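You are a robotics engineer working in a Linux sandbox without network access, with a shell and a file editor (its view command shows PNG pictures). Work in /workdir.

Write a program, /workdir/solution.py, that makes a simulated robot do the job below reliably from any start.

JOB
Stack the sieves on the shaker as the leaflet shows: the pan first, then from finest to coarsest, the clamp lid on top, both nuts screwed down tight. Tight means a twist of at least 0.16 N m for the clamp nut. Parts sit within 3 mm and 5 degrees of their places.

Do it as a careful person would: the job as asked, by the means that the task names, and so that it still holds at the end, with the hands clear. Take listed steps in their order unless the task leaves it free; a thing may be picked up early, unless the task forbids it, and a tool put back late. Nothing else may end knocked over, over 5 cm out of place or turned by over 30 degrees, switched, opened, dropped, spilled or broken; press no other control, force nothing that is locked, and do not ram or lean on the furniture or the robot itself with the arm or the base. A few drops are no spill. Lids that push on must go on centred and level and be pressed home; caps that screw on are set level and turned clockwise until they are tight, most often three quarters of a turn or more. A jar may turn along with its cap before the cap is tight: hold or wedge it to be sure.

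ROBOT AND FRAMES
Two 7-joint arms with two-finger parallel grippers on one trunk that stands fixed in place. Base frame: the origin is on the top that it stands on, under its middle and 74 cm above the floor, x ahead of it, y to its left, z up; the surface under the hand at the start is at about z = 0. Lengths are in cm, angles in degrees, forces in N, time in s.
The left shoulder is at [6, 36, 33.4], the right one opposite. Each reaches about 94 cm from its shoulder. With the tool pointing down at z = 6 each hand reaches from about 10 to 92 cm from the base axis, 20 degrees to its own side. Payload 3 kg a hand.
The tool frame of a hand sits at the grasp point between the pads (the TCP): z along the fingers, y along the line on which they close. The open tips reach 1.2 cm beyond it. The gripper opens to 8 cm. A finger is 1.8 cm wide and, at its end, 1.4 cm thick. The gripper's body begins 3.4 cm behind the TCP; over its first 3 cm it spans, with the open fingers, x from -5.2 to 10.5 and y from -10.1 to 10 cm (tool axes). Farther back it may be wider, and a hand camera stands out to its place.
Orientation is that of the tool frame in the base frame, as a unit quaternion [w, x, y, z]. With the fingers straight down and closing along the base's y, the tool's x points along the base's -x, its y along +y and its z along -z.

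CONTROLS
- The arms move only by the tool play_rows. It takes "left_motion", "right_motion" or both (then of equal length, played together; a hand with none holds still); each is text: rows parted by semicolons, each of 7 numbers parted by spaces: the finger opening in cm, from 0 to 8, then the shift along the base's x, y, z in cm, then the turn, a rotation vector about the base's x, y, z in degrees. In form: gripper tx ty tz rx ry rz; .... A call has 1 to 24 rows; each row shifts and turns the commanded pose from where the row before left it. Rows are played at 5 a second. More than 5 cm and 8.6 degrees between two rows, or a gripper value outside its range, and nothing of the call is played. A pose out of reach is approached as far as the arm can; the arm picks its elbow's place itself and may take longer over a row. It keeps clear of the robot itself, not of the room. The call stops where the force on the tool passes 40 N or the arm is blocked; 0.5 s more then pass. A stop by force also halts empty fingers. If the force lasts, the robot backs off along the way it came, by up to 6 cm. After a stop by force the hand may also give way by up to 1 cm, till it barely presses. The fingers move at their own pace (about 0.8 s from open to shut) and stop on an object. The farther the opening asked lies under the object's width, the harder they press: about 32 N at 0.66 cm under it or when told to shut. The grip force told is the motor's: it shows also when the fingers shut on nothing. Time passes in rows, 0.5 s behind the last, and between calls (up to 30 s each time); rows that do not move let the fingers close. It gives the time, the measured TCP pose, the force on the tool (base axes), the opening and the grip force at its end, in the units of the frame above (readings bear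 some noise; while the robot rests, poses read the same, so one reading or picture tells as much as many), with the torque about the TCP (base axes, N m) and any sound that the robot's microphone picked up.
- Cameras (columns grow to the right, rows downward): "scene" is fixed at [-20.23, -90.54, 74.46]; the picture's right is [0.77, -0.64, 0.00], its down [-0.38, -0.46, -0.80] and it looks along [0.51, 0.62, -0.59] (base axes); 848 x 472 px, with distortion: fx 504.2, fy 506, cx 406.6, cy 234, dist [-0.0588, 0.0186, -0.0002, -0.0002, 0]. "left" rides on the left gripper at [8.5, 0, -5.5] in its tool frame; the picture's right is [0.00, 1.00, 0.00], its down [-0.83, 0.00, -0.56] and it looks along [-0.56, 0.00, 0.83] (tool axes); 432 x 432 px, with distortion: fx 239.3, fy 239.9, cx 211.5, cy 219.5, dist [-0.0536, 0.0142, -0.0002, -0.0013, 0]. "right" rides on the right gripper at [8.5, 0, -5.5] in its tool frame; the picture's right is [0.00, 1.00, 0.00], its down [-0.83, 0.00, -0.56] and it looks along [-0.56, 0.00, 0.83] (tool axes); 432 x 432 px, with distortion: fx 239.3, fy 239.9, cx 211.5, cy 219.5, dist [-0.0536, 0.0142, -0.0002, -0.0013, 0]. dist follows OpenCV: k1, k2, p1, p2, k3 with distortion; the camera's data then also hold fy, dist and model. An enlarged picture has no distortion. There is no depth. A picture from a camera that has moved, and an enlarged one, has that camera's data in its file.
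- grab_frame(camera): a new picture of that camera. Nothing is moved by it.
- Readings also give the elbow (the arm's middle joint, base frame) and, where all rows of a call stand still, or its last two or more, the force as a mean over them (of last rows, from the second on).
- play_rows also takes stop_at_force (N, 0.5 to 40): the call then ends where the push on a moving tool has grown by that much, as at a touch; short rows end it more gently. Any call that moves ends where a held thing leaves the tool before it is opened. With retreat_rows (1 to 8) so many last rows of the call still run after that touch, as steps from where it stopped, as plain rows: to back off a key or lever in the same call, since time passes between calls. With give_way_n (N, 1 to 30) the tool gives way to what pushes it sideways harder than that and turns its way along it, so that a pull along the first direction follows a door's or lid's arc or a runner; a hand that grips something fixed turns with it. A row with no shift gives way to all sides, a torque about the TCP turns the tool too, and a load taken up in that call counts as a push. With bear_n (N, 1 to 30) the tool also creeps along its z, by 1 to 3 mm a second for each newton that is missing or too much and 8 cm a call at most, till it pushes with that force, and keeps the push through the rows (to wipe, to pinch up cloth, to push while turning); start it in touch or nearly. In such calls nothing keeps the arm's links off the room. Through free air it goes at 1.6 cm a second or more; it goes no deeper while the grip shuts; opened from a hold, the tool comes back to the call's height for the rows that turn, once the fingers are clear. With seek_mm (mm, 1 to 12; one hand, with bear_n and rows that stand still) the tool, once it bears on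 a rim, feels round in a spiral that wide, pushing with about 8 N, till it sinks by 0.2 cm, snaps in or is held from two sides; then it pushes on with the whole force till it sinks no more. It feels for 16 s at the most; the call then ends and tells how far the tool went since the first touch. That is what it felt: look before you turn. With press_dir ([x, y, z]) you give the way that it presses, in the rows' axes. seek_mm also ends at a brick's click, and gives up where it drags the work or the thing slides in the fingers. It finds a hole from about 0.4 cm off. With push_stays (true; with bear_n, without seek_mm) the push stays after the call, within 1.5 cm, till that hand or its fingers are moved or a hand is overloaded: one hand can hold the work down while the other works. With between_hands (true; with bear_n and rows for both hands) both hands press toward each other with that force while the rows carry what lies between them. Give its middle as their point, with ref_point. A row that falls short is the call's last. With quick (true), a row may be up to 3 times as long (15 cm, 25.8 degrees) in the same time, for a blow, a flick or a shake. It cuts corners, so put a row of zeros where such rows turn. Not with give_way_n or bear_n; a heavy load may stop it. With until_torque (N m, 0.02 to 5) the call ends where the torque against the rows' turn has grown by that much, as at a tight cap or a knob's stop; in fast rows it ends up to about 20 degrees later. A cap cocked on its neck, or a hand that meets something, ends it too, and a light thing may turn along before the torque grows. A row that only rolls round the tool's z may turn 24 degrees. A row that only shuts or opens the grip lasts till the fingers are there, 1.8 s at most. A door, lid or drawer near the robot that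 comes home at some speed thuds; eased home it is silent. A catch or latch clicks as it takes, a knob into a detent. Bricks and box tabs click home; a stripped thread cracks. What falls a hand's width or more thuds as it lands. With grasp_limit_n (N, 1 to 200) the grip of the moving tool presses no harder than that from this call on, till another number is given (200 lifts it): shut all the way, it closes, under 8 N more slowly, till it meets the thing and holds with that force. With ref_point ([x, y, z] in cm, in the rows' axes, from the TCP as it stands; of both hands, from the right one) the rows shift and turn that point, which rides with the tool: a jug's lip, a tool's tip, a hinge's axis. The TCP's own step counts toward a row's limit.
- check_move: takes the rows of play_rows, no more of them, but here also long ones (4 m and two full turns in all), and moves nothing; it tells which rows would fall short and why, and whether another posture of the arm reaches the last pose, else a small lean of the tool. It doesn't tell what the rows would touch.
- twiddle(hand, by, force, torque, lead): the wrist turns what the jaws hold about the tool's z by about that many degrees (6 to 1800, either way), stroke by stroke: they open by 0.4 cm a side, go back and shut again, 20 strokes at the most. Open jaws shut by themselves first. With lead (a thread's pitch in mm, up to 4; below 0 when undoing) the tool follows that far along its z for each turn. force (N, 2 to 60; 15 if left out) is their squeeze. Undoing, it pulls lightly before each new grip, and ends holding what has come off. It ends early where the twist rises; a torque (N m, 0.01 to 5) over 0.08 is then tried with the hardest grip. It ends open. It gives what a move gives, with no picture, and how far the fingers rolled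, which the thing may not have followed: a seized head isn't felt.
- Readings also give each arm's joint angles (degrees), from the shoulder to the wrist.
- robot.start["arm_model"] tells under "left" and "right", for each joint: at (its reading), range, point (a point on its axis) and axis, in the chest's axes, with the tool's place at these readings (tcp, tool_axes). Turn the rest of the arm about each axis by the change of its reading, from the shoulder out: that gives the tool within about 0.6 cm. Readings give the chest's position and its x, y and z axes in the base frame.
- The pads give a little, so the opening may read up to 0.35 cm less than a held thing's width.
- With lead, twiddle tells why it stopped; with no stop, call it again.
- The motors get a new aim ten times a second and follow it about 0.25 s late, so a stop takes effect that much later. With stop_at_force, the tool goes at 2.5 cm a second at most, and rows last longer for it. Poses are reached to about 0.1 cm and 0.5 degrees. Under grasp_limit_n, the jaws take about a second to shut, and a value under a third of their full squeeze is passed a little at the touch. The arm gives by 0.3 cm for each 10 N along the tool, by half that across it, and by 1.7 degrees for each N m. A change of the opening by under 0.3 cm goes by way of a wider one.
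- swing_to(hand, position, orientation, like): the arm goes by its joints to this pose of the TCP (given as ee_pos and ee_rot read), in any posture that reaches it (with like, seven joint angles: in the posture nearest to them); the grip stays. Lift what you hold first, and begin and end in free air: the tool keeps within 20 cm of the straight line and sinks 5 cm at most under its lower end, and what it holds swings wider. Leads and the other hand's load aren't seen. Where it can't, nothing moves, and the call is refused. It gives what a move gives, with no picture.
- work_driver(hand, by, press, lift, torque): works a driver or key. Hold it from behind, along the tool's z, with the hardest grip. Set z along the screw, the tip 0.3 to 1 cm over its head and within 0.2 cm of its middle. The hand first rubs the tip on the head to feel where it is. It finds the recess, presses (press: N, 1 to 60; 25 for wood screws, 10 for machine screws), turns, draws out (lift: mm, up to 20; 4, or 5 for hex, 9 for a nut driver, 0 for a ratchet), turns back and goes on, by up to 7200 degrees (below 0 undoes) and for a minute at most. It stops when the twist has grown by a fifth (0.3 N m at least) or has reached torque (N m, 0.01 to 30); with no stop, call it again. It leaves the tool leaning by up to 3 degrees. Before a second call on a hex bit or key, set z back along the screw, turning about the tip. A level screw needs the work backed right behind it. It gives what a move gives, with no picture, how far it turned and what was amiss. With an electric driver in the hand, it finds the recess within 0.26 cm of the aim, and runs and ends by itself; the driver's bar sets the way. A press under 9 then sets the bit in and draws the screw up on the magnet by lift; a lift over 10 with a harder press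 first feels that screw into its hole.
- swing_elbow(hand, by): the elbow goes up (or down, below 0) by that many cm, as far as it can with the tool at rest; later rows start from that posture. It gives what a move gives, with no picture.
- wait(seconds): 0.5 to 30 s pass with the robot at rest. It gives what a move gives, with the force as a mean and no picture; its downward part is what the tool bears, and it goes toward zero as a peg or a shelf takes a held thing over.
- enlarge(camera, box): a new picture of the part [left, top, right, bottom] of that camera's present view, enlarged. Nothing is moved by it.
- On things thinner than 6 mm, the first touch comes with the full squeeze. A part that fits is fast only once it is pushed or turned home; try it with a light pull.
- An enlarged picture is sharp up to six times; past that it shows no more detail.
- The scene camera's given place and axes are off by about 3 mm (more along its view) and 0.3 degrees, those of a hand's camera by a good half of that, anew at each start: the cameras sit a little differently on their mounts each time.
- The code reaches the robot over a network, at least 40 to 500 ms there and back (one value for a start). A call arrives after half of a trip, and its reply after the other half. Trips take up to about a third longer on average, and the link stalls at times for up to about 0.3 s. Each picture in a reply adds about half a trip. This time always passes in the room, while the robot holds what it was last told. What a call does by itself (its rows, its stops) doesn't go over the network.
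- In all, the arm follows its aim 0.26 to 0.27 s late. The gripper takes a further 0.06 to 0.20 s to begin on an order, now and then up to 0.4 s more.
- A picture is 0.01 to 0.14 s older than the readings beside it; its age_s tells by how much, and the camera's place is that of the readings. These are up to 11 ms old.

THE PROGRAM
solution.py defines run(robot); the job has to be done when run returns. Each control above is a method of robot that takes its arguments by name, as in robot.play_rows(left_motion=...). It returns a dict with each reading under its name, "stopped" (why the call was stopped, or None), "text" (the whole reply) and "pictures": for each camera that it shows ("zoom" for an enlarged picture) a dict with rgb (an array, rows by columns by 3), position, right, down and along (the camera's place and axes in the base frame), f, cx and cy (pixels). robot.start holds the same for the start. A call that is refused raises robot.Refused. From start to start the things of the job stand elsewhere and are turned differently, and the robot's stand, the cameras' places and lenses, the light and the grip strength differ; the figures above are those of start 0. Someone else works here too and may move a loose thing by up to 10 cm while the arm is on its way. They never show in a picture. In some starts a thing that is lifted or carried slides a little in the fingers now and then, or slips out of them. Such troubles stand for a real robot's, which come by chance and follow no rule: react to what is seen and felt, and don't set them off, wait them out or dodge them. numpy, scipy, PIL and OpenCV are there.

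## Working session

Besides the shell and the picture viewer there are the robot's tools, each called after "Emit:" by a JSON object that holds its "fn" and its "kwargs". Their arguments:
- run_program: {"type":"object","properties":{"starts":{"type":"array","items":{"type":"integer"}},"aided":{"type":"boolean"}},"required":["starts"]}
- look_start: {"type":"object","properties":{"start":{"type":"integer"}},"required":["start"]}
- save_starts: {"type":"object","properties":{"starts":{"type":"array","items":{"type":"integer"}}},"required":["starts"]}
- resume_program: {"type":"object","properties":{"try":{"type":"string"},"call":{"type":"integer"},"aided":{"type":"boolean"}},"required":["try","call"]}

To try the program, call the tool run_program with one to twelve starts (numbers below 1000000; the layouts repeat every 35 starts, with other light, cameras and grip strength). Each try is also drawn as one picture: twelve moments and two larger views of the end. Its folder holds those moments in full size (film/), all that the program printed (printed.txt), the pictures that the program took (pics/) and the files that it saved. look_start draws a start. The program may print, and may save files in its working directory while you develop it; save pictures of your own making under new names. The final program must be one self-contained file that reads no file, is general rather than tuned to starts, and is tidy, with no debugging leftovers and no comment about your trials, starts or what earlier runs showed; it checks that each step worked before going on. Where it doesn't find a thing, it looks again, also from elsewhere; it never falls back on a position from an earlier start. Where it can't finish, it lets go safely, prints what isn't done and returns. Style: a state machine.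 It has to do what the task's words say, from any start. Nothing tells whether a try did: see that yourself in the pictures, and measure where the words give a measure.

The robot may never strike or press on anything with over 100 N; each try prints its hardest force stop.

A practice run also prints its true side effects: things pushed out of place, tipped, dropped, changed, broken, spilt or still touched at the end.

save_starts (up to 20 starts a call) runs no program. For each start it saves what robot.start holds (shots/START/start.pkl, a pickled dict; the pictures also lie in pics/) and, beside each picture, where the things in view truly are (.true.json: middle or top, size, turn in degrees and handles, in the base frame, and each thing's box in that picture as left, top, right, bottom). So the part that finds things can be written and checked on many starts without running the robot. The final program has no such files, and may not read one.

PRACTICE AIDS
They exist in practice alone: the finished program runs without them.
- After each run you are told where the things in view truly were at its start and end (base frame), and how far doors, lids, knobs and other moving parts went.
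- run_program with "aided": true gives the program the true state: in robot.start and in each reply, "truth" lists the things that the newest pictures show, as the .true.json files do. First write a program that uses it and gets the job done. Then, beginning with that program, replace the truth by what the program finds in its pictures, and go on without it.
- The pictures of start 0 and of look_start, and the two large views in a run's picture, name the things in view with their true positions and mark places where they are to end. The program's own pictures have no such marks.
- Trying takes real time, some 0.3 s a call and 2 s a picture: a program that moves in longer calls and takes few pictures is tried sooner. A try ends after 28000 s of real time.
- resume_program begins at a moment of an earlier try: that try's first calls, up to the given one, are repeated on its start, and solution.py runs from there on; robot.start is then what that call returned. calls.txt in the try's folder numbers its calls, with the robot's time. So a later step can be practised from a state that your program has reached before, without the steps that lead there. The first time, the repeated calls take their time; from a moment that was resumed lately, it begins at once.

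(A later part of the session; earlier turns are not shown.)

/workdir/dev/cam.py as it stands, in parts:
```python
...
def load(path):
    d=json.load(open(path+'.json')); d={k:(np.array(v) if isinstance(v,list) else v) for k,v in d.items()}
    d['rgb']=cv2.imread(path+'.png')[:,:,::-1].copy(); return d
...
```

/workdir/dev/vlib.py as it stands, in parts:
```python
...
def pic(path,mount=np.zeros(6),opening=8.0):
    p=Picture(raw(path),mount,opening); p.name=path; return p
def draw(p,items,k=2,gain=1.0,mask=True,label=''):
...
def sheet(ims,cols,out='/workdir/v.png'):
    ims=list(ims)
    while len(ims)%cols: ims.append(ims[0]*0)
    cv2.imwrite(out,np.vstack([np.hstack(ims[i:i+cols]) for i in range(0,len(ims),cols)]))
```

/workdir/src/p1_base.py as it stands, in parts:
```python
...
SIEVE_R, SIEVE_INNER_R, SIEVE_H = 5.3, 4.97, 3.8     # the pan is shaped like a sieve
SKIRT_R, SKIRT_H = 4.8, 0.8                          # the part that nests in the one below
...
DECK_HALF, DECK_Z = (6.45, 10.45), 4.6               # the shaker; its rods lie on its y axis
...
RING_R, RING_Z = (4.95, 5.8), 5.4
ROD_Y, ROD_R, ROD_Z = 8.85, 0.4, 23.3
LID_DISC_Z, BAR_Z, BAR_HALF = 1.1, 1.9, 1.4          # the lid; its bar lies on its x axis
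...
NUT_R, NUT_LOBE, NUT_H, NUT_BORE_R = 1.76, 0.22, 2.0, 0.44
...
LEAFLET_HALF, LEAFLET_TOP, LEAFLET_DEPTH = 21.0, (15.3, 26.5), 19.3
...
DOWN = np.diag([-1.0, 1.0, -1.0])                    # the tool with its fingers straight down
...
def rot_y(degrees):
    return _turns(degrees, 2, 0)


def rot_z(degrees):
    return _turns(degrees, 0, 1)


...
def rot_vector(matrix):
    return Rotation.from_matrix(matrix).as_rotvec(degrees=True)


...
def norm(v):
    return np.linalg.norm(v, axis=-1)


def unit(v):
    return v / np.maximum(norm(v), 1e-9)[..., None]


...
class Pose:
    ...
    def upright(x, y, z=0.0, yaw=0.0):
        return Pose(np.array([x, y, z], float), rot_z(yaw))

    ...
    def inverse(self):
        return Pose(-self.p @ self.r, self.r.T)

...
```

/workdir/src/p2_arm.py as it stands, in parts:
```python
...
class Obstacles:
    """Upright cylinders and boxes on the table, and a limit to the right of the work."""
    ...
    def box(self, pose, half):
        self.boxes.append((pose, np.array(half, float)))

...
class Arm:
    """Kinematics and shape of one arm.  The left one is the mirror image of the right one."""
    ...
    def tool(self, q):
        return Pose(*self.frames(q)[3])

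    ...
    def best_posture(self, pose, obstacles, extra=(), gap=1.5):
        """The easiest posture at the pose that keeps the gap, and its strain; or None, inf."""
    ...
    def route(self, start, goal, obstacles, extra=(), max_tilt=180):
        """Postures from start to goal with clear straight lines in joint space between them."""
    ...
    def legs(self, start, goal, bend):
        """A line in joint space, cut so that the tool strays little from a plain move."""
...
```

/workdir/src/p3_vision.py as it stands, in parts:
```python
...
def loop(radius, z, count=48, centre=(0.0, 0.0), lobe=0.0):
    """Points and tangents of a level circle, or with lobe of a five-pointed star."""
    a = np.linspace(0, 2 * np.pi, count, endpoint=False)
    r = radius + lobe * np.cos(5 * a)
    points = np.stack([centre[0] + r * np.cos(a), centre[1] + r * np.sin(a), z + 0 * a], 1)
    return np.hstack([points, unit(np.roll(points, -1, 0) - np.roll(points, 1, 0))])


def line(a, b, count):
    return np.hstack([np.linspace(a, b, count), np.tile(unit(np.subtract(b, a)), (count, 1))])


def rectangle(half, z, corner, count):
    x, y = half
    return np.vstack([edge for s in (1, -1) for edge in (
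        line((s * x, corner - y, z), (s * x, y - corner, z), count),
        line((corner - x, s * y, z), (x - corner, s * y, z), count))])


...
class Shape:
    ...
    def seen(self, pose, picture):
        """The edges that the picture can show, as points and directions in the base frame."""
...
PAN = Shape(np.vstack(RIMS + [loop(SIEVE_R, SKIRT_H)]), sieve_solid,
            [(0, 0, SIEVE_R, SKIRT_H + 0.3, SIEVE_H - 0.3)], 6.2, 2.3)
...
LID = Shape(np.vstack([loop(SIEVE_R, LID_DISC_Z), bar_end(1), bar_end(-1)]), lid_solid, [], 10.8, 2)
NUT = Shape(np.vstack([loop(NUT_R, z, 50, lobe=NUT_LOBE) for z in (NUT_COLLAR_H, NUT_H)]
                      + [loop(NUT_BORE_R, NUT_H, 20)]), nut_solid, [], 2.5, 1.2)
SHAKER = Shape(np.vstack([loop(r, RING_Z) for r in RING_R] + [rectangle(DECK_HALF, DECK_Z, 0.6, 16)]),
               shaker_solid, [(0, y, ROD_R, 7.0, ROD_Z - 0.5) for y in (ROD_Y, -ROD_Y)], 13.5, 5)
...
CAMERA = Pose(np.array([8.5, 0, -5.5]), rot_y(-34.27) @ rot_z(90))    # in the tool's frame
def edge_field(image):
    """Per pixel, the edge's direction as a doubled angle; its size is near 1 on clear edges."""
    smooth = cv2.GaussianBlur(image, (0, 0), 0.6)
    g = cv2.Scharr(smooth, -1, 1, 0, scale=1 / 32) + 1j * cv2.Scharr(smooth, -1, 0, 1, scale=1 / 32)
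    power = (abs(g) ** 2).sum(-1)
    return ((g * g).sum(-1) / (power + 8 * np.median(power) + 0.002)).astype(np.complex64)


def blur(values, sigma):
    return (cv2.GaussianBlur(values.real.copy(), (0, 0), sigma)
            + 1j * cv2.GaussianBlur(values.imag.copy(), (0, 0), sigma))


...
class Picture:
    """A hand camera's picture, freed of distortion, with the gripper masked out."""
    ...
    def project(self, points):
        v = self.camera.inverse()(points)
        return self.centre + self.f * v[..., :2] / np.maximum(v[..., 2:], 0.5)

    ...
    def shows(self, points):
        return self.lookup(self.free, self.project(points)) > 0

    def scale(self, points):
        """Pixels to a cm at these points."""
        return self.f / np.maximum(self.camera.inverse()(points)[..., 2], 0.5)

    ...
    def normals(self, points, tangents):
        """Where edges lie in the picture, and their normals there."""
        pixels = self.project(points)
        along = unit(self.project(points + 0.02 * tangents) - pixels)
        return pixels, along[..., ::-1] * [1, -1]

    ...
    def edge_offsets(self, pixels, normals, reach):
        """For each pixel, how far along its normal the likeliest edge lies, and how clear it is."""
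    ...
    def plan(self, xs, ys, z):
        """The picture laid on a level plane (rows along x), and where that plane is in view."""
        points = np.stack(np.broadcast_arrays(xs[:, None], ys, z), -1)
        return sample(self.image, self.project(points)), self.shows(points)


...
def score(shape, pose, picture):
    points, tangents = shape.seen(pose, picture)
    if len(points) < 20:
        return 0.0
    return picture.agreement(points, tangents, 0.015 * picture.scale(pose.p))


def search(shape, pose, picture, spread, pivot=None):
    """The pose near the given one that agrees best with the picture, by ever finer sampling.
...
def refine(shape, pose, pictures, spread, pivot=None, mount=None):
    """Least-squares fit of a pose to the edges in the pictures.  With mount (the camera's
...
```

View /workdir/v.png

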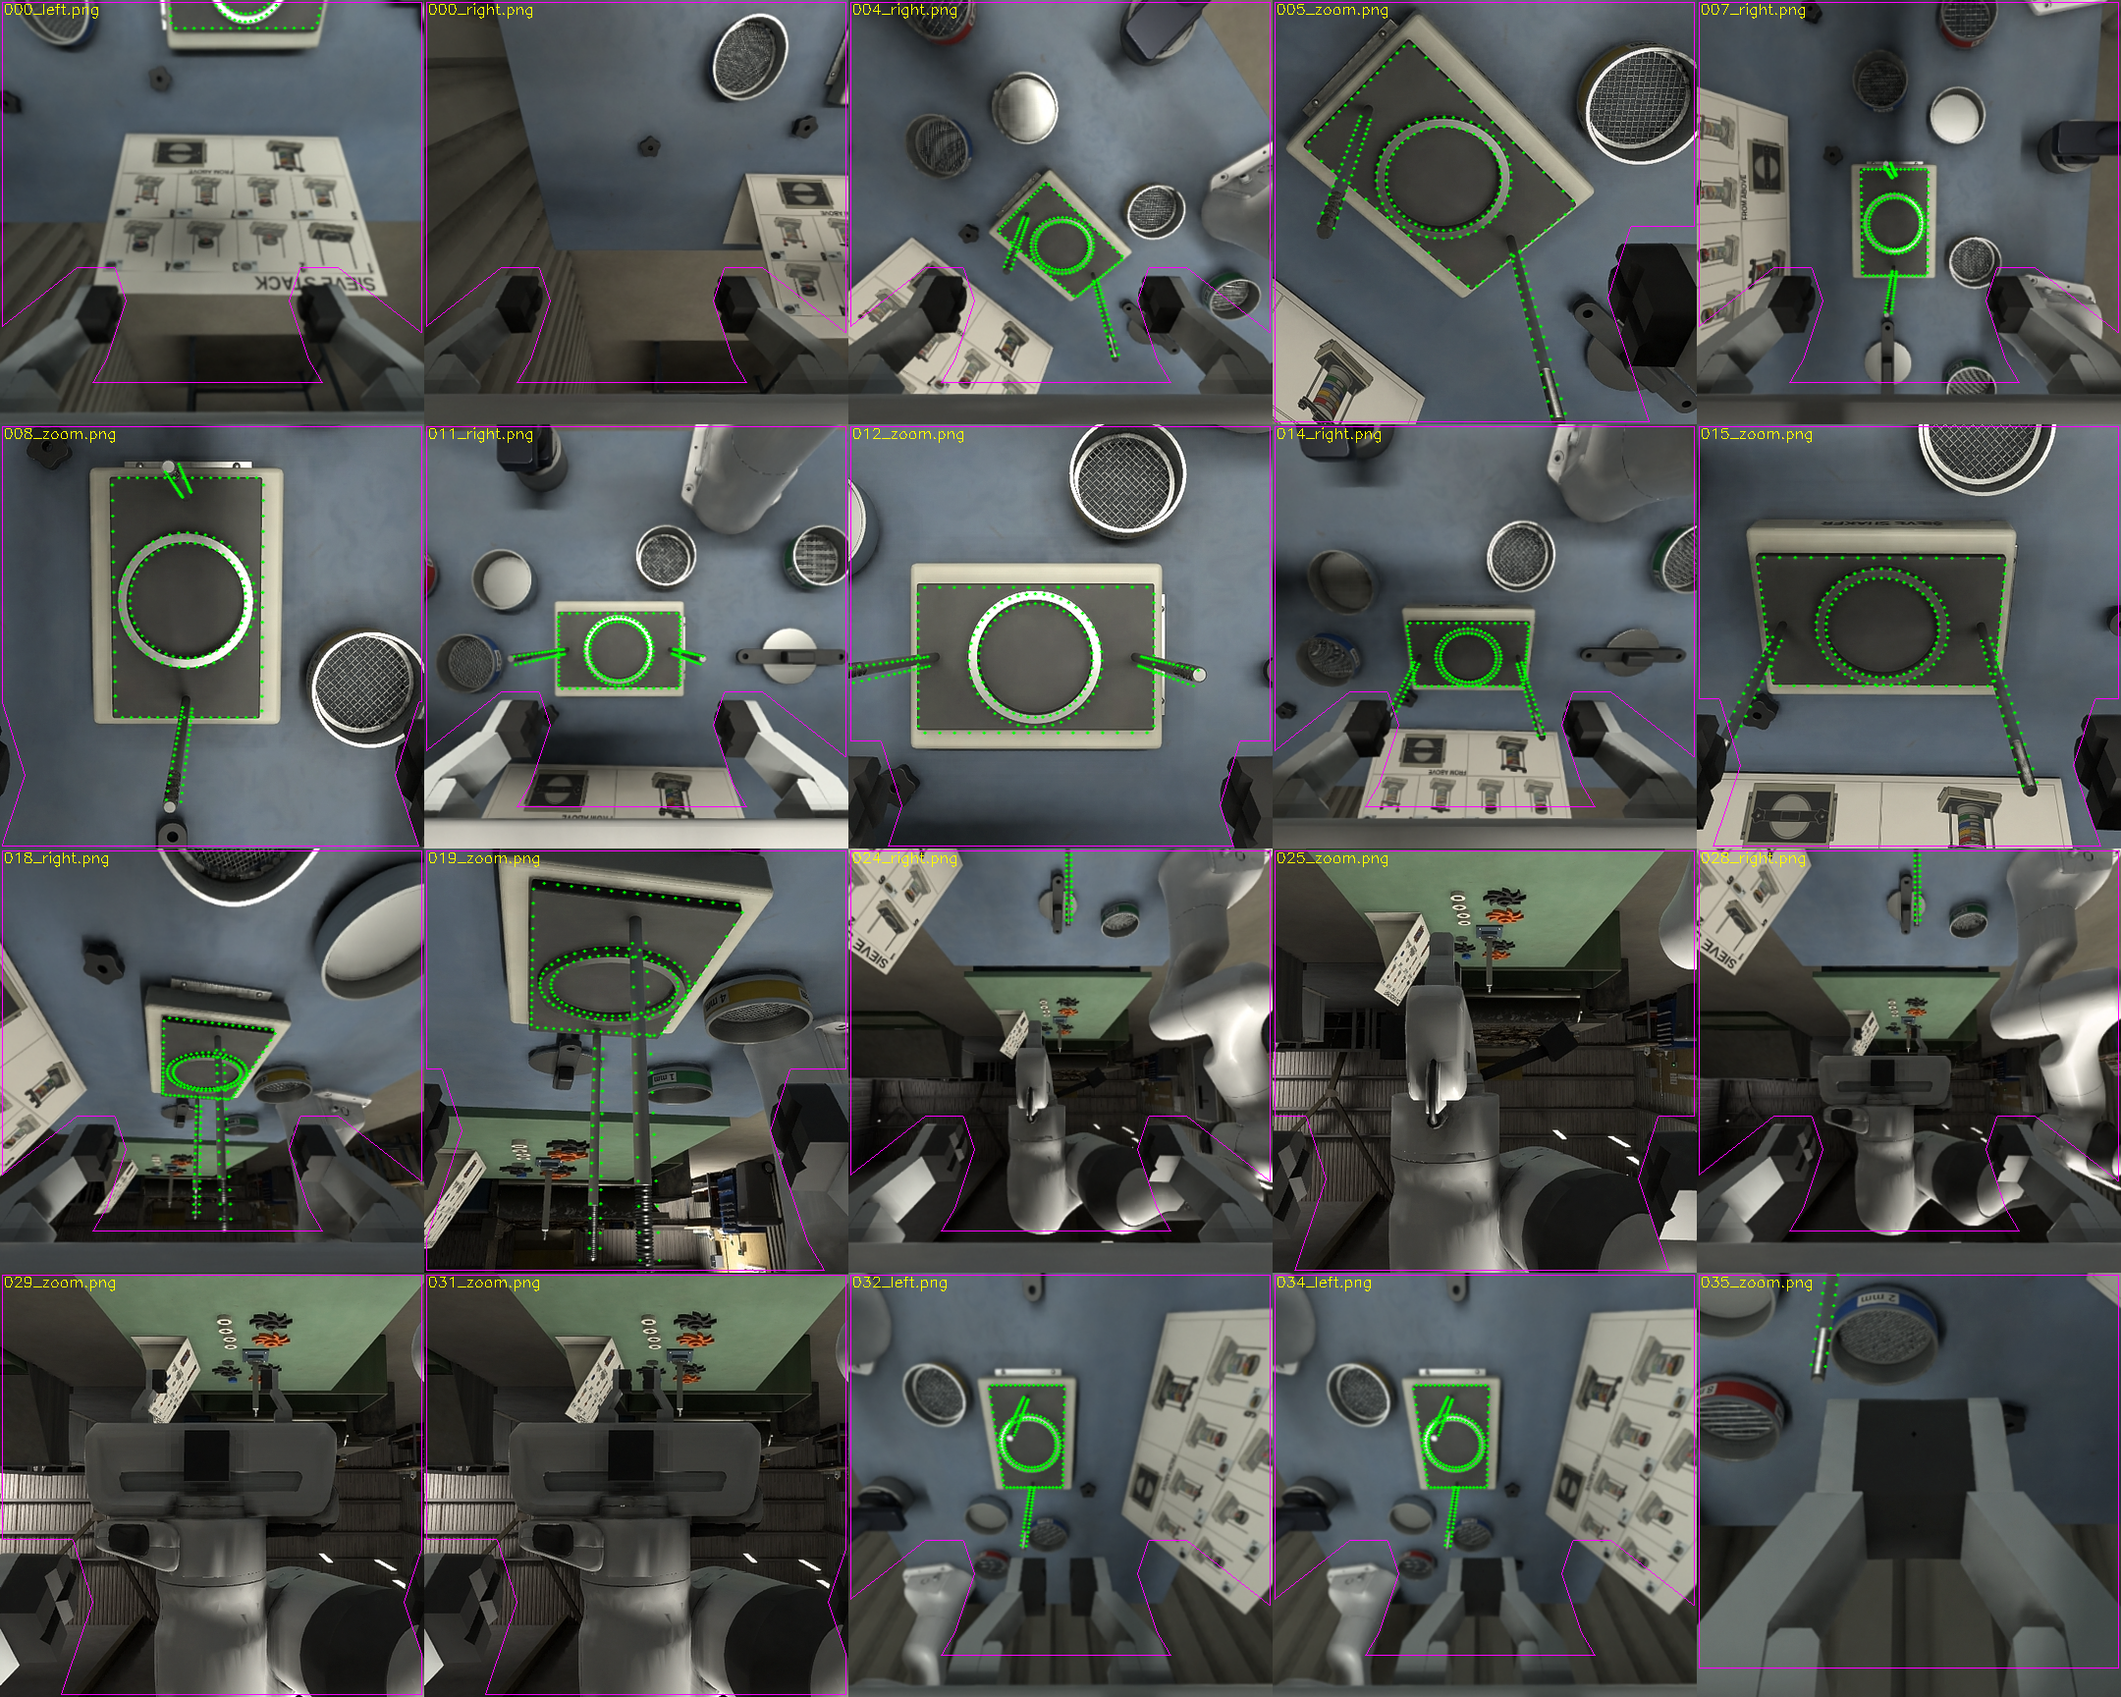

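```bash
cd /workdir && cat >> src/p3_vision.py <<'E'


# ---------------------------------------------------------------- finding the things
PLAN_STEP = 0.15
PLAN_X, PLAN_Y = np.arange(0, 78, PLAN_STEP), np.arange(-80, 85, PLAN_STEP)


def round_spots(picture, radius, z, least):
    """Centres of level circles of about this radius at this height, the clearest first."""
    image, visible = picture.plan(PLAN_X, PLAN_Y, z)
    rows, columns = (slice(i.min(), i.max() + 1) for i in np.nonzero(visible))
    edges = edge_field(image[rows, columns]) * visible[rows, columns]
    span = np.arange(-round(radius / PLAN_STEP) - 4, round(radius / PLAN_STEP) + 5) * PLAN_STEP
    spoke = span + 1j * span[:, None]
    ring = np.exp(-((abs(spoke) - radius) / 0.25) ** 2)
    ring = ring / ring.sum() * np.exp(2j * np.angle(spoke))
    match = sum(cv2.filter2D(part(edges).copy(), -1, part(ring).astype(np.float32),
                             borderType=cv2.BORDER_CONSTANT) for part in (np.real, np.imag))
    i, j = np.nonzero((match >= cv2.dilate(match, np.ones((21, 21)))) & (match > least))
    order = np.argsort(-match[i, j])[:12]
    return np.stack([PLAN_X[rows][i], PLAN_Y[columns][j], z + 0 * i], 1)[order]


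def at_height(picture, point, z):
    """Where the line of sight through the point meets the level z."""
    ray = point - picture.camera.p
    return picture.camera.p + ray * (z - picture.camera.p[2]) / ray[2]


def mesh_pitch(picture, pose):
    """The distance between the wires of a sieve's mesh; None for the pan's plain floor."""
    span = np.arange(-128, 128) / 32
    image, visible = picture.plan(pose.p[0] + span, pose.p[1] + span, pose.p[2] + SKIRT_H)
    floor = np.stack(np.broadcast_arrays(span[:, None], span, SKIRT_H), -1)
    eye = picture.camera.p - pose.p
    at_rim = floor + (eye - floor) * (SIEVE_H - SKIRT_H) / (eye[2] - SKIRT_H)
    room = np.minimum(4.0 - norm(floor[..., :2]), SIEVE_INNER_R - 0.2 - norm(at_rim[..., :2]))
    window = (room / 1.5).clip(0, 1) * cv2.blur(visible.astype(np.float32), (15, 15)) ** 4
    grey = image.mean(-1)
    power = abs(np.fft.rfft2((grey - cv2.GaussianBlur(grey, (0, 0), 14)) * window)) / window.sum()
    waves = np.hypot(np.fft.fftfreq(256, 1 / 32)[:, None], np.fft.rfftfreq(256, 1 / 32))
    power[(waves < 0.7) | (waves > 9)] = 0
    return power.max(), 1 / waves[power > 0.55 * power.max()].min()


def find_leaflet(pictures):
    """The leaflet's pose: the middle of its bright front edge, with x pointing away."""
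    total, count = 0.0, 0.0
    for picture in pictures:
        image, visible = picture.plan(PLAN_X[::2], PLAN_Y[::2], 0.0)
        red = np.log(image[..., 0] + 1)
        visible = visible & np.roll(visible, 2, 0) & np.roll(visible, -2, 0)
        total += ((np.roll(red, -2, 0) - np.roll(red, 2, 0)) / 0.25).clip(-1, 1) * visible
        count += visible
    rise = (total / np.maximum(count, 1)).astype(np.float32)
    best, found = 0.5, None
    for yaw in np.arange(-24, 24.1, 1.0):
        strip = np.zeros((61, 151), np.float32)
        ends = (rot_z(yaw)[1::-1, 1] * LEAFLET_HALF / (2 * PLAN_STEP) * [[1], [-1]] + [75, 30])
        cv2.line(strip, *np.rint(ends).astype(int).tolist(), 1)
        match = cv2.filter2D(rise, -1, strip / strip.sum(), borderType=cv2.BORDER_CONSTANT)
        match[PLAN_X[::2] < 25] = 0
        i, j = np.unravel_index(match.argmax(), match.shape)
        if match[i, j] > best:
            best, found = match[i, j], Pose.upright(PLAN_X[2 * i], PLAN_Y[2 * j], 0, yaw)
    return found, best
E
cat > dev/t2.py <<'E'
exec(open('/workdir/dev/vlib.py').read())
import ast
def truth(d):
    if os.path.exists(d+'/truth.json'): T=json.load(open(d+'/truth.json'))
    else: return []
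    o={}
    for l in T:
        for t in l: o[(t['name'],tuple(t['centre']))]=t
    return list(o.values())
KINDS=[('sieve',PAN,SIEVE_H,0),('lid',LID,LID_DISC_Z,90),('shaker',SHAKER,RING_Z,90)]
for d in sorted(glob.glob('runs/013*'))[int(sys.argv[1]):int(sys.argv[2])]:
    T=truth(d); print(d)
    fs=[f for f in sorted(glob.glob(d+'/pics/*.png')) if not '000_' in f and 'zoom' not in f]
    P=[pic(f) for f in fs]
    t=time.time(); L,b=find_leaflet(P); lt=[t for t in T if t['name']=='leaflet'][0]
    print(' leaflet',L and (L([9.65,0,0]).round(1),round(L.yaw-90,1)),round(b,2),lt['centre'],lt['yaw'],round(time.time()-t,2))
    for p in P:
        t=time.time(); S=round_spots(p,5.2,SIEVE_H,.2); N=round_spots(p,NUT_R,NUT_H,.2); t1=time.time()-t
        out=[]
        for s in S:
            sc=[]
            for name,shape,z,yaw in KINDS:
                c=at_height(p,s,z); g=search(shape,Pose.upright(c[0],c[1]),p,np.array([.6,.6,0,0,0,yaw])); sc.append((score(shape,g,p),name,g))
            b=max(sc,key=lambda x:x[0]); near=min(T,key=lambda t:norm(np.array(t['centre'][:2])-b[2].p[:2])); e=norm(np.array(near['centre'][:2])-b[2].p[:2])
            out.append('%s(%.0f,%.0f) %s %s'%(b[1],*b[2].p[:2],'/'.join('%.2f'%x[0] for x in sc),'%s %.2f'%(near['name'][:12],e) if e<2 else '--'))
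        for s in N:
            g=search(NUT,Pose.upright(s[0],s[1]),p,np.array([.6,.6,0,0,0,36])); near=min(T,key=lambda t:norm(np.array(t['centre'][:2])-g.p[:2])); e=norm(np.array(near['centre'][:2])-g.p[:2])
            out.append('nut(%.0f,%.0f) %.2f %s'%(*g.p[:2],score(NUT,g,p),'%s %.2f'%(near['name'][:12],e) if e<1 else '--'))
        print('  %.1f %.1f'%(t1,time.time()-t),' | '.join(out))
E
python dev/t2.py 0 3
```

```text
runs/013_start11
 leaflet (array([60.3, 15.4,  0. ]), np.float64(-88.0)) 0.96 [60.0, 15.3, 13.3] -87.0 1.08
  2.2 8.1 sieve(30,4) 0.96/0.31/0.87 -- | sieve(24,38) 0.86/0.11/0.47 finest sieve 0.48 | sieve(11,17) 0.84/0.27/0.45 coarse sieve 0.71 | sieve(27,-13) 0.71/0.21/0.38 sieve pan 0.33 | sieve(54,-19) 0.77/0.29/0.44 fine sieve 0.49 | sieve(13,17) 0.68/0.21/0.37 -- | lid(41,34) 0.69/0.84/0.31 clamp lid 0.34 | sieve(34,-30) 0.58/0.21/0.37 -- | sieve(61,11) 0.40/0.02/0.22 -- | sieve(33,-33) 0.79/0.47/0.47 coarsest sie 0.47 | sieve(10,33) 0.31/0.17/0.27 -- | sieve(71,11) 0.31/0.02/0.17 -- | nut(11,-9) 0.75 clamp nut 0.44 | nut(72,9) 0.39 -- | nut(44,3) 0.60 clamp nut 0.55 | nut(6,-28) 0.38 -- | nut(73,-6) 0.47 -- | nut(41,25) 0.49 -- | nut(61,23) -0.06 -- | nut(62,9) 0.42 -- | nut(70,24) 0.35 -- | nut(6,28) -0.04 -- | nut(53,25) 0.43 -- | nut(27,-12) 0.17 --
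  0.9 5.5 sieve(10,17) 0.81/0.22/0.44 coarse sieve 0.43 | sieve(24,38) 0.87/0.12/0.28 finest sieve 0.58 | sieve(30,3) 0.76/0.32/0.71 -- | lid(41,34) 0.69/0.84/0.31 clamp lid 0.36 | sieve(13,19) 0.59/0.16/0.30 -- | sieve(27,72) 0.30/0.11/0.15 -- | sieve(54,72) 0.37/0.04/0.16 -- | sieve(18,72) 0.31/0.16/0.20 -- | sieve(60,29) 0.37/0.01/0.27 -- | sieve(50,72) 0.30/0.09/0.13 -- | sieve(45,13) 0.33/0.23/0.26 -- | sieve(52,72) 0.30/0.16/0.11 -- | nut(44,3) 0.66 clamp nut 0.57 | nut(41,25) 0.43 -- | nut(66,35) 0.28 -- | nut(61,27) 0.33 -- | nut(41,43) 0.10 -- | nut(12,16) 0.23 -- | nut(54,23) 0.36 -- | nut(41,35) 0.37 clamp lid 0.89 | nut(38,36) 0.17 -- | nut(7,43) 0.20 -- | nut(71,29) 0.23 -- | nut(60,2) 0.23 --
  0.5 4.0 sieve(30,6) 0.95/0.30/0.92 -- | sieve(26,-13) 0.88/0.15/0.35 sieve pan 0.30 | sieve(10,18) 0.81/0.23/0.38 coarse sieve 0.44 | sieve(55,-19) 0.81/0.19/0.32 fine sieve 0.52 | sieve(33,-33) 0.80/0.26/0.31 coarsest sie 0.38 | sieve(12,16) 0.64/0.11/0.40 -- | lid(41,35) 0.65/0.87/0.46 clamp lid 0.42 | sieve(10,32) 0.43/0.30/0.30 -- | sieve(6,-0) 0.39/0.14/0.22 -- | sieve(10,-33) 0.30/0.19/0.21 -- | shaker(45,5) 0.30/-0.07/0.31 clamp nut 1.86 | sieve(25,35) 0.59/0.00/0.43 -- | nut(12,-9) 0.54 -- | nut(74,7) 0.43 -- | nut(44,3) 0.65 clamp nut 0.05 | nut(42,25) 0.24 -- | nut(41,33) 0.46 -- | nut(7,27) 0.35 -- | nut(6,-28) 0.03 -- | nut(71,7) 0.02 -- | nut(72,-4) 0.28 -- | nut(61,2) 0.37 -- | nut(69,2) 0.18 -- | nut(60,28) 0.32 --
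  1.4 4.9 sieve(26,-13) 0.84/0.20/0.42 sieve pan 0.19 | sieve(32,-33) 0.87/0.11/0.33 coarsest sie 0.29 | sieve(55,-19) 0.84/0.34/0.48 fine sieve 0.61 | shaker(30,5) 0.60/0.42/0.80 -- | sieve(11,-45) 0.37/0.03/0.24 -- | sieve(34,-3) 0.35/-0.00/0.23 -- | sieve(6,-3) 0.33/0.14/0.25 -- | sieve(46,3) 0.39/0.04/0.34 clamp nut 1.39 | sieve(46,-1) 0.31/0.08/0.25 -- | sieve(61,7) 0.40/0.05/0.32 -- | sieve(14,-47) 0.24/0.17/0.20 -- | sieve(10,-35) 0.28/-0.03/0.12 -- | nut(11,-9) 0.77 clamp nut 0.51 | nut(45,3) 0.71 clamp nut 0.23 | nut(39,-6) 0.21 -- | nut(8,-1) 0.30 -- | nut(29,-13) 0.23 -- | nut(30,0) -0.13 -- | nut(35,-33) 0.21 -- | nut(54,-21) 0.31 -- | nut(39,-61) 0.36 -- | nut(7,-44) 0.07 -- | nut(23,-2) 0.13 -- | nut(29,-30) -0.12 --
runs/013_start12
 leaflet (array([67.8,  3.8,  0. ]), np.float64(-91.0)) 0.99 [67.6, 4.1, 13.3] -90.0 0.88
  1.2 4.9 sieve(35,4) 0.95/0.31/0.90 -- | sieve(22,41) 0.85/0.27/0.41 finest sieve 0.88 | sieve(18,-10) 0.83/0.13/0.40 sieve pan 0.55 | sieve(16,23) 0.84/0.12/0.39 coarse sieve 0.86 | sieve(19,-9) 0.71/0.17/0.39 -- | sieve(49,-28) 0.58/0.26/0.40 fine sieve 1.97 | lid(49,43) 0.56/0.78/0.31 clamp lid 0.40 | sieve(3,0) 0.61/0.12/0.31 -- | sieve(6,0) 0.41/0.19/0.25 -- | sieve(71,23) 0.36/0.11/0.23 -- | sieve(10,33) 0.34/0.19/0.25 -- | sieve(62,21) 0.36/0.14/0.08 -- | nut(38,-29) 0.76 clamp nut 0.16 | nut(72,8) 0.38 -- | nut(50,34) 0.50 -- | nut(6,-27) 0.36 -- | nut(71,21) 0.48 -- | nut(49,51) 0.33 -- | nut(63,14) 0.40 -- | nut(69,8) 0.18 -- | nut(6,27) 0.37 -- | nut(50,42) 0.43 -- | nut(50,40) 0.38 -- | nut(2,32) 0.22 --
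  0.9 5.3 sieve(22,41) 0.87/0.20/0.42 finest sieve 0.65 | sieve(16,23) 0.87/0.12/0.46 coarse sieve 0.60 | sieve(35,3) 0.76/0.10/0.76 -- | lid(49,43) 0.68/0.84/0.27 clamp lid 0.41 | sieve(19,72) 0.40/0.15/0.22 -- | sieve(39,13) 0.33/0.15/0.21 -- | sieve(29,72) 0.28/0.15/0.08 -- | sieve(39,10) 0.37/0.11/0.28 -- | sieve(52,72) 0.25/0.09/0.07 -- | sieve(44,72) 0.26/0.14/0.06 -- | sieve(6,3) 0.38/0.19/0.32 -- | sieve(62,21) 0.47/0.15/0.15 -- | nut(50,34) 0.44 -- | nut(48,51) 0.13 -- | nut(23,38) 0.34 -- | nut(7,43) 0.26 -- | nut(7,0) 0.21 -- | nut(29,12) 0.13 -- | nut(49,42) 0.15 clamp lid 0.95 | nut(63,-3) 0.06 -- | nut(29,17) 0.26 -- | nut(15,26) 0.29 -- | nut(47,44) -0.05 -- | nut(24,42) 0.31 --
  0.6 5.0 sieve(35,6) 0.92/0.29/0.90 -- | sieve(17,-11) 0.84/0.28/0.37 sieve pan 0.15 | sieve(16,23) 0.77/0.37/0.32 coarse sieve 0.79 | sieve(24,-38) 0.79/0.22/0.38 coarsest sie 0.39 | sieve(49,-30) 0.78/0.26/0.33 fine sieve 0.11 | sieve(18,21) 0.62/0.08/0.34 -- | sieve(6,-1) 0.44/0.20/0.28 -- | sieve(70,-0) 0.36/0.01/0.22 -- | sieve(10,-33) 0.32/0.20/0.20 -- | sieve(62,-6) 0.37/-0.01/0.25 -- | sieve(71,-13) 0.35/0.09/0.25 -- | sieve(28,21) 0.29/0.14/0.16 -- | nut(51,33) 0.21 -- | nut(38,-29) 0.73 clamp nut 0.15 | nut(48,-45) 0.33 clamp nut 0.26 | nut(6,27) 0.36 -- | nut(8,-0) 0.31 -- | nut(6,-27) 0.15 -- | nut(70,1) 0.32 -- | nut(11,-32) 0.15 -- | nut(75,-16) 0.24 -- | nut(70,-11) 0.35 -- | nut(26,-39) 0.36 -- | nut(2,-33) 0.32 --
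  1.0 5.7 sieve(17,-11) 0.80/0.26/0.37 sieve pan 0.48 | sieve(49,-30) 0.89/0.21/0.36 fine sieve 0.18 | sieve(24,-38) 0.86/0.13/0.35 coarsest sie 0.15 | sieve(19,-13) 0.72/0.23/0.38 -- | shaker(35,5) 0.72/0.35/0.81 -- | sieve(6,-3) 0.38/0.20/0.32 -- | sieve(40,-3) 0.36/0.11/0.26 -- | sieve(11,-44) 0.37/0.13/0.26 -- | sieve(2,-3) 0.47/0.35/0.29 -- | sieve(10,-36) 0.28/0.17/0.14 -- | sieve(45,-63) 0.28/0.04/0.15 -- | lid(29,1) 0.26/0.30/0.11 -- | nut(47,-45) 0.46 clamp nut 0.45 | nut(37,-29) 0.50 clamp nut 0.31 | nut(8,-1) 0.28 -- | nut(26,-40) 0.01 -- | nut(68,7) 0.10 -- | nut(43,-7) 0.26 -- | nut(21,-35) 0.29 -- | nut(32,6) 0.27 -- | nut(1,2) -0.09 -- | nut(29,-8) -0.01 -- | nut(27,-37) 0.29 -- | nut(67,4) 0.24 --
runs/013_start13
 leaflet (array([62.3, 12.4,  0. ]), np.float64(-99.0)) 0.98 [62.5, 12.7, 13.3] -99.0 1.01
  1.9 7.1 sieve(19,-6) 0.85/0.22/0.37 sieve pan 0.41 | sieve(34,15) 0.88/0.13/0.86 -- | sieve(14,-22) 0.80/0.32/0.43 coarsest sie 0.42 | sieve(27,37) 0.82/0.23/0.40 coarse sieve 0.39 | sieve(55,-21) 0.79/0.35/0.42 fine sieve 0.29 | sieve(19,53) 0.81/0.22/0.47 finest sieve 0.44 | sieve(16,-20) 0.58/0.08/0.38 -- | sieve(21,51) 0.61/0.11/0.46 -- | sieve(56,47) 0.43/0.31/0.29 clamp lid 1.89 | sieve(5,1) 0.40/0.17/0.32 -- | sieve(9,33) 0.31/0.17/0.28 -- | sieve(63,8) 0.35/0.10/0.14 -- | nut(41,-18) 0.46 clamp nut 0.54 | nut(45,-1) 0.12 clamp nut 0.77 | nut(74,5) 0.39 -- | nut(49,53) 0.40 -- | nut(5,-27) 0.41 -- | nut(65,20) 0.31 -- | nut(75,20) 0.34 -- | nut(59,-5) 0.30 -- | nut(63,7) 0.33 -- | nut(6,-1) 0.25 -- | nut(6,27) 0.17 -- | nut(67,1) 0.33 --
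  1.1 5.5 sieve(27,36) 0.87/0.32/0.45 coarse sieve 0.47 | sieve(20,53) 0.85/0.10/0.41 finest sieve 0.34 | shaker(35,15) 0.80/0.29/0.82 -- | sieve(56,48) 0.49/0.22/0.10 clamp lid 1.12 | sieve(39,23) 0.36/0.08/0.19 -- | lid(20,-5) 0.55/0.88/0.38 sieve pan 1.01 | sieve(18,82) 0.34/0.18/0.16 -- | sieve(68,26) 0.46/-0.00/0.24 -- | sieve(60,29) 0.38/0.03/0.19 -- | sieve(38,20) 0.39/0.07/0.23 -- | sieve(46,9) 0.29/0.23/0.23 -- | sieve(38,-2) 0.42/0.19/0.41 -- | nut(45,-1) 0.58 clamp nut 0.23 | nut(64,44) 0.33 -- | nut(48,53) 0.09 -- | nut(67,24) 0.34 -- | nut(7,0) 0.17 -- | nut(58,22) 0.34 -- | nut(56,49) 0.15 clamp lid 0.90 | nut(59,48) 0.27 -- | nut(6,44) 0.23 -- | nut(67,29) 0.21 -- | nut(76,31) 0.26 -- | nut(61,45) 0.22 --
  0.8 4.9 sieve(20,-6) 0.81/0.25/0.39 sieve pan 0.25 | sieve(14,-22) 0.87/-0.01/0.33 coarsest sie 0.17 | shaker(35,15) 0.81/0.25/0.82 -- | sieve(17,-22) 0.71/0.20/0.37 -- | sieve(55,-21) 0.78/0.18/0.28 fine sieve 0.16 | sieve(29,33) 0.57/0.26/0.34 -- | sieve(6,-1) 0.42/0.16/0.24 -- | sieve(39,10) 0.43/0.10/0.27 -- | sieve(40,6) 0.33/0.12/0.15 -- | sieve(10,32) 0.43/0.26/0.32 -- | sieve(72,-12) 0.30/0.14/0.17 -- | sieve(10,-34) 0.29/0.17/0.18 -- | nut(45,-1) 0.52 clamp nut 0.50 | nut(72,2) 0.44 -- | nut(7,-1) 0.34 -- | nut(6,27) 0.33 -- | nut(67,-8) 0.28 -- | nut(6,-28) 0.36 -- | nut(42,-18) 0.16 clamp nut 0.75 | nut(77,-4) 0.36 -- | nut(2,-33) 0.29 -- | nut(11,-32) 0.14 -- | nut(15,-19) 0.19 -- | nut(60,1) 0.26 --
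  0.5 4.2 sieve(20,-6) 0.81/0.27/0.32 sieve pan 0.32 | sieve(14,-22) 0.82/0.18/0.32 coarsest sie 0.26 | sieve(22,-9) 0.71/0.21/0.37 -- | sieve(55,-21) 0.83/0.34/0.39 fine sieve 0.55 | sieve(6,-3) 0.35/0.20/0.23 -- | sieve(10,-45) 0.27/0.12/0.25 -- | shaker(50,2) 0.33/0.34/0.44 -- | sieve(57,4) 0.34/-0.00/0.28 -- | sieve(59,5) 0.35/0.21/0.15 -- | sieve(10,-36) 0.23/-0.03/0.07 -- | shaker(9,-39) 0.25/0.15/0.27 -- | sieve(8,-40) 0.25/0.12/0.25 -- | nut(42,-18) 0.47 -- | nut(46,-2) 0.34 -- | nut(8,-2) 0.32 -- | nut(42,4) 0.15 -- | nut(28,3) 0.16 -- | nut(15,-19) 0.31 -- | nut(13,-25) -0.05 -- | nut(1,-49) 0.15 -- | nut(59,-23) -0.02 -- | nut(10,-29) 0.27 -- | nut(17,-22) 0.16 -- | nut(17,-8) 0.15 --
```

```bash
cd /workdir && cat > dev/multi_collect.py <<'E'
import json
def run(robot):
    st=dict(robot.start); T={t['name']:t for t in robot.start['truth']}
    arms={h:Arm(h,robot.start) for h in('left','right')}
    ob=Obstacles(-68); ob.box(Pose.upright(55,0,0),[35,50,26.5])
    log=[]; n=[0]
    def call(name,**k):
        r=getattr(robot,name)(**k); n[0]+=1
        for t in r.get('truth',[]): T[t['name']]=t
        return r
    def swing(h,goal):
        a=arms[h]; q0=np.array(st[h+'_joint angles'])
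        path=a.route(q0,goal,ob)
        if path is None: print('no route',h,goal); return False
        for u,v in zip(path,path[1:]):
            for q in a.legs(u,v,12):
                t=a.tool(q); x,y,z,w=Rotation.from_matrix(t.r).as_quat()
                try: r=call('swing_to',hand=h,position=t.p.tolist(),orientation=[w,x,y,z],like=q.tolist())
                except robot.Refused as e: print('refused',h,q,e); return False
                st.update(r)
                if r['stopped']: print(r['stopped'])
        return True
    FING=[[0,s*5,0,2] for s in(1,-1)]
    def view(h,c,R):
        pose=Pose(np.array(c,float)-R@CAMERA.p,R)
        q,cost=arms[h].best_posture(pose,ob,FING,gap=3)
        if q is None: print('no posture',h,np.round(c)); return None
        if not swing(h,q): return None
        st.update(call('wait',seconds=1.0))
        return Picture(call('grab_frame',camera=h)['pictures'][h],np.zeros(6),8)
    def zoom(h,pic,P,rad,tag):
        d=pic.project(np.array(P,float))-pic.centre; u,w=pic.centre+d*(1-.05*(d@d)/pic.f**2); s=max(36,rad*pic.scale(np.array(P,float)))
        s=min(s,215); u,w=np.clip([u,w],s,432-s)
        call('enlarge',camera=h,box=[int(u-s),int(w-s),int(u+s),int(w+s)]); log.append((n[0],h,tag))
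    def aim(h,P,dist,yaw,pitch):
        R=rot_z(yaw)@rot_y(pitch)@DOWN
        d=R@CAMERA.r@unit(np.array([0,-.15,1]))
        return view(h,np.array(P)-dist*d,R)
    swing('right',Arm.PARKED)
    ps=[view('left',[43,y,55],rot_y(30)@DOWN) for y in(42,12)]; p=ps[1]
    c=[]
    for s in round_spots(p,5.2,SIEVE_H,.3):
        a=at_height(p,s,RING_Z); g=search(SHAKER,Pose.upright(a[0],a[1]),p,np.array([.6,.6,0,0,0,90])); c.append((score(SHAKER,g,p),g))
    S=max(c,key=lambda x:x[0])[1]; L=find_leaflet(ps)[0]
    print('shaker',S.p,S.yaw)
    ob=Obstacles(-68); ob.box(S,[1,9.5,23.5]); ob.box(Pose.upright(40,0,0),[40,80,5]); ob.box(L*Pose(np.array([7.6,0,13.2]),rot_y(30)),[.5,22,15.5])
    for h in('left','right'):
        sg=1 if h=='right' else -1
        for yaw,pitch,dist in((0,34,42),(0,0,40),(90,34,42),(90,0,38),(135,10,42),(45,55,40),(-45,10,42),(90,-25,36)):
            p=aim(h,S([0,0,8]),dist,sg*yaw,pitch)
            if p is None: continue
            zoom(h,p,S([0,0,5]),13,'shaker'); zoom(h,p,S([0,0,5]),6.5,'shaker')
            for s in(1,-1):
                if p.shows(S([0,s*ROD_Y,ROD_Z-1])): zoom(h,p,S([0,s*ROD_Y,ROD_Z-1]),2,'shaker')
        for name in(('clamp lid',) if h=='left' else ('sieve pan','fine sieve','clamp nut')):
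            t=T[name]; P=t['centre']; print(t)
            for yaw,pitch in((0,34),(0,0),(90,34),(90,0),(-45,10),(45,-20)):
                p=aim(h,P,16 if 'nut' in name else 26,sg*yaw,pitch)
                if p is None: continue
                zoom(h,p,P,t['size'][0]*.62,name)
        swing(h,Arm.PARKED)
    json.dump(dict(log=log,T=T,S=[*S.p,S.yaw]),open('log.json','w'))
E
cat src/p1_base.py src/p2_arm.py src/p3_vision.py dev/multi_collect.py > solution.py
```

```text
(no output)
```

Emit:
{"fn": "run_program", "kwargs": {"starts": [3], "aided": true}}

```text
start 3: the program ran to its end; ended at 194 s after 187 calls; force stops 0; side effects: none; picture: runs/014_start3/film.png
truly, at the start (base frame, cm): sieve pan middle [18.8, -3.1, 1.9], turned -27.0 degrees; finest sieve middle [17.3, 52.0, 1.9], turned -67.0 degrees; fine sieve middle [38.1, -24.6, 1.9], turned -44.0 degrees; coarse sieve middle [22.3, 29.8, 1.9], turned -177.0 degrees; coarsest sieve middle [48.8, 6.9, 1.9], turned 166.0 degrees; clamp lid middle [42.6, 41.8, 2.1], turned -73.0 degrees; clamp nut middle [44.0, -9.7, 1.0], turned -82.0 degrees; clamp nut middle [33.9, -10.0, 1.0], turned -27.0 degrees; leaflet middle [66.7, 15.0, 13.3], turned -90.0 degrees
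truly, at the end (base frame, cm): sieve pan middle [18.8, -3.1, 1.9], turned -27.0 degrees; finest sieve middle [17.3, 52.0, 1.9], turned -67.0 degrees; fine sieve middle [38.1, -24.6, 1.9], turned -44.0 degrees; coarse sieve middle [22.3, 29.8, 1.9], turned -177.0 degrees; coarsest sieve middle [48.8, 6.9, 1.9], turned 166.0 degrees; clamp lid middle [42.6, 41.8, 2.1], turned -73.0 degrees; clamp nut middle [44.0, -9.7, 1.0], turned -82.0 degrees; clamp nut middle [33.9, -10.0, 1.0], turned -27.0 degrees
shaker [34.75769934 14.8040195   0.        ] -0.3239668385692789
{'name': 'clamp lid', 'centre': [42.6, 41.8, 2.1], 'size': [20.4, 10.6, 4.2], 'yaw': -73.0, 'tilt': 0, 'foot_top_z': [0.0, 4.2]}
no posture left [43. 38. 28.]
no posture right [35. 21. 50.]
no posture right [49. 29. 43.]
{'name': 'sieve pan', 'centre': [18.8, -3.1, 1.9], 'size': [10.6, 10.6, 3.8], 'yaw': -27.0, 'tilt': 0, 'foot_top_z': [0.0, 3.8]}
no posture right [23. -3. 28.]
{'name': 'fine sieve', 'centre': [38.1, -24.6, 1.9], 'size': [10.6, 10.6, 3.8], 'yaw': -44.0, 'tilt': 0, 'foot_top_z': [0.0, 3.8]}
{'name': 'clamp nut', 'centre': [33.9, -10.0, 1.0], 'size': [3.6, 3.8, 2.0], 'yaw': -27.0, 'tilt': 0, 'foot_top_z': [0.0, 2.0]}
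no posture right [ 36. -10.  17.]
no posture right [ 27. -10.  15.]
no posture right [34. -8. 17.]
no posture right [ 34. -17.  15.]
no posture right [31. -7. 16.]
no posture right [ 26. -18.  12.]
```

```bash
cd /workdir && cat > dev/ba.py <<'E'
exec(open('/workdir/dev/vlib.py').read())
D='runs/014_start3'; LG=json.load(open(D+'/log.json'))
files={int(os.path.basename(f)[:3]):f for f in glob.glob(D+'/pics/*zoom.png')}
off=min(files)-min(l[0] for l in LG['log'])
def pics(tag,mounts):
    o=[]
    for n,h,t in LG['log']:
        if t==tag: p=pic(files[n+off],mounts[h]); p.hand=h; o.append(p)
    return o
def groupfit(shape,pose,P,name,fn,x0,reach=(.3,.15,.08,.05),show=True):
    """fn(x)->Shape edges only; fit x"""
    x=np.array(x0,float)
    for r in reach:
        A=[];b=[];w=[]
        for p in P:
            def geo(x):
                e,posts=fn(x); s=Shape(e,lambda x,y,z:x>1e9,posts,1,1); sh=p.shows; p.shows=lambda q:np.ones(len(q),bool); o=s.seen(pose,p); del p.shows; return o
            pts,tan=geo(x); eye=pose.inverse()(p.camera.p); loc=pose.inverse()(pts)
            if len(pts)==0: continue
            rays=loc+np.arange(0.25,9,0.14)[:,None,None]*unit(eye-loc)
            keep=~shape.solid(*np.moveaxis(rays,-1,0)).any(0)&p.shows(pts)
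            if keep.sum()<3: continue
            px,nm=p.normals(pts[keep],tan[keep]); sc=p.scale(pts[keep])
            o,c=p.edge_offsets(px,nm,max(1.5,r*np.median(sc)))
            try: J=np.stack([((p.project(geo(x+1e-3*e)[0][keep])-px)*nm).sum(1)/1e-3 for e in np.eye(len(x))],1)
            except IndexError: continue
            noise=np.hypot(.4,.012*sc); A.append(J/noise[:,None]); b.append(o/noise); w.append(c**2)
        A=np.vstack(A);b=np.concatenate(b);w=np.concatenate(w); s=np.zeros(len(x))
        for soft in(100*r,40*r,20*r,20*r):
            W=A.T*w/(1+((b-A@s)/soft)**2)**2; s=np.linalg.solve(W@A+np.eye(len(x))*4,W@b)
        x+=s
    if show: print('%-16s'%name,np.round(x0,3),'->',x.round(3),'n',len(b),'inl %.2f'%np.mean(abs(b)<1.5),'med %.2f'%np.median(abs(b)))
    return x
E
cat > dev/t3.py <<'E'
exec(open('/workdir/dev/ba.py').read())
M={'left':np.zeros(6),'right':np.zeros(6)}
P=pics('shaker',M); S0=Pose.upright(*LG['S']); out={}
for h in M:
    Q=[p for p in P if p.hand==h]; S=S0
    for i in range(2): S=refine(SHAKER,S,Q,np.array([2,2,.5,.1,.1,5]),mount=M[h])
    print(h,S.p.round(3),rot_vector(S.r).round(2),M[h].round(3),np.mean([score(SHAKER,S,p) for p in Q]).round(2)); out[h]=S
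    groupfit(SHAKER,S,Q,'ring in',lambda x:(loop(x[0],x[1]),[]),[RING_R[0],RING_Z])
    groupfit(SHAKER,S,Q,'ring out',lambda x:(loop(x[0],x[1]),[]),[RING_R[1],RING_Z])
    groupfit(SHAKER,S,Q,'deck',lambda x:(rectangle(x[:2],x[2],.6,16),[]),[*DECK_HALF,DECK_Z])
    groupfit(SHAKER,S,Q,'rods',lambda x:(np.zeros((0,6)),[(x[2],s*x[0]+x[3],x[1],7,18) for s in(1,-1)]),[ROD_Y,ROD_R,0,0])
    groupfit(SHAKER,S,Q,'tips',lambda x:(np.vstack([loop(x[1],x[2],12,(x[3],s*x[0]+x[4])) for s in(1,-1)]),[]),[ROD_Y,ROD_R-.05,ROD_Z,0,0])
import pickle; pickle.dump((M,{h:(s.p,s.r) for h,s in out.items()}),open('/tmp/M.pkl','wb'))
Q=[p for p in P if p.hand=='right']
sheet([draw(p,[(SHAKER,out['right'])],1,mask=False) for p in Q[:20]],5)
E
python dev/t3.py
```

```text
Traceback (most recent call last):
  File "/workdir/dev/t3.py", line 3, in <module>
    P=pics('shaker',M); S0=Pose.upright(*LG['S']); out={}
  File "<string>", line 8, in pics
KeyError: 22
```

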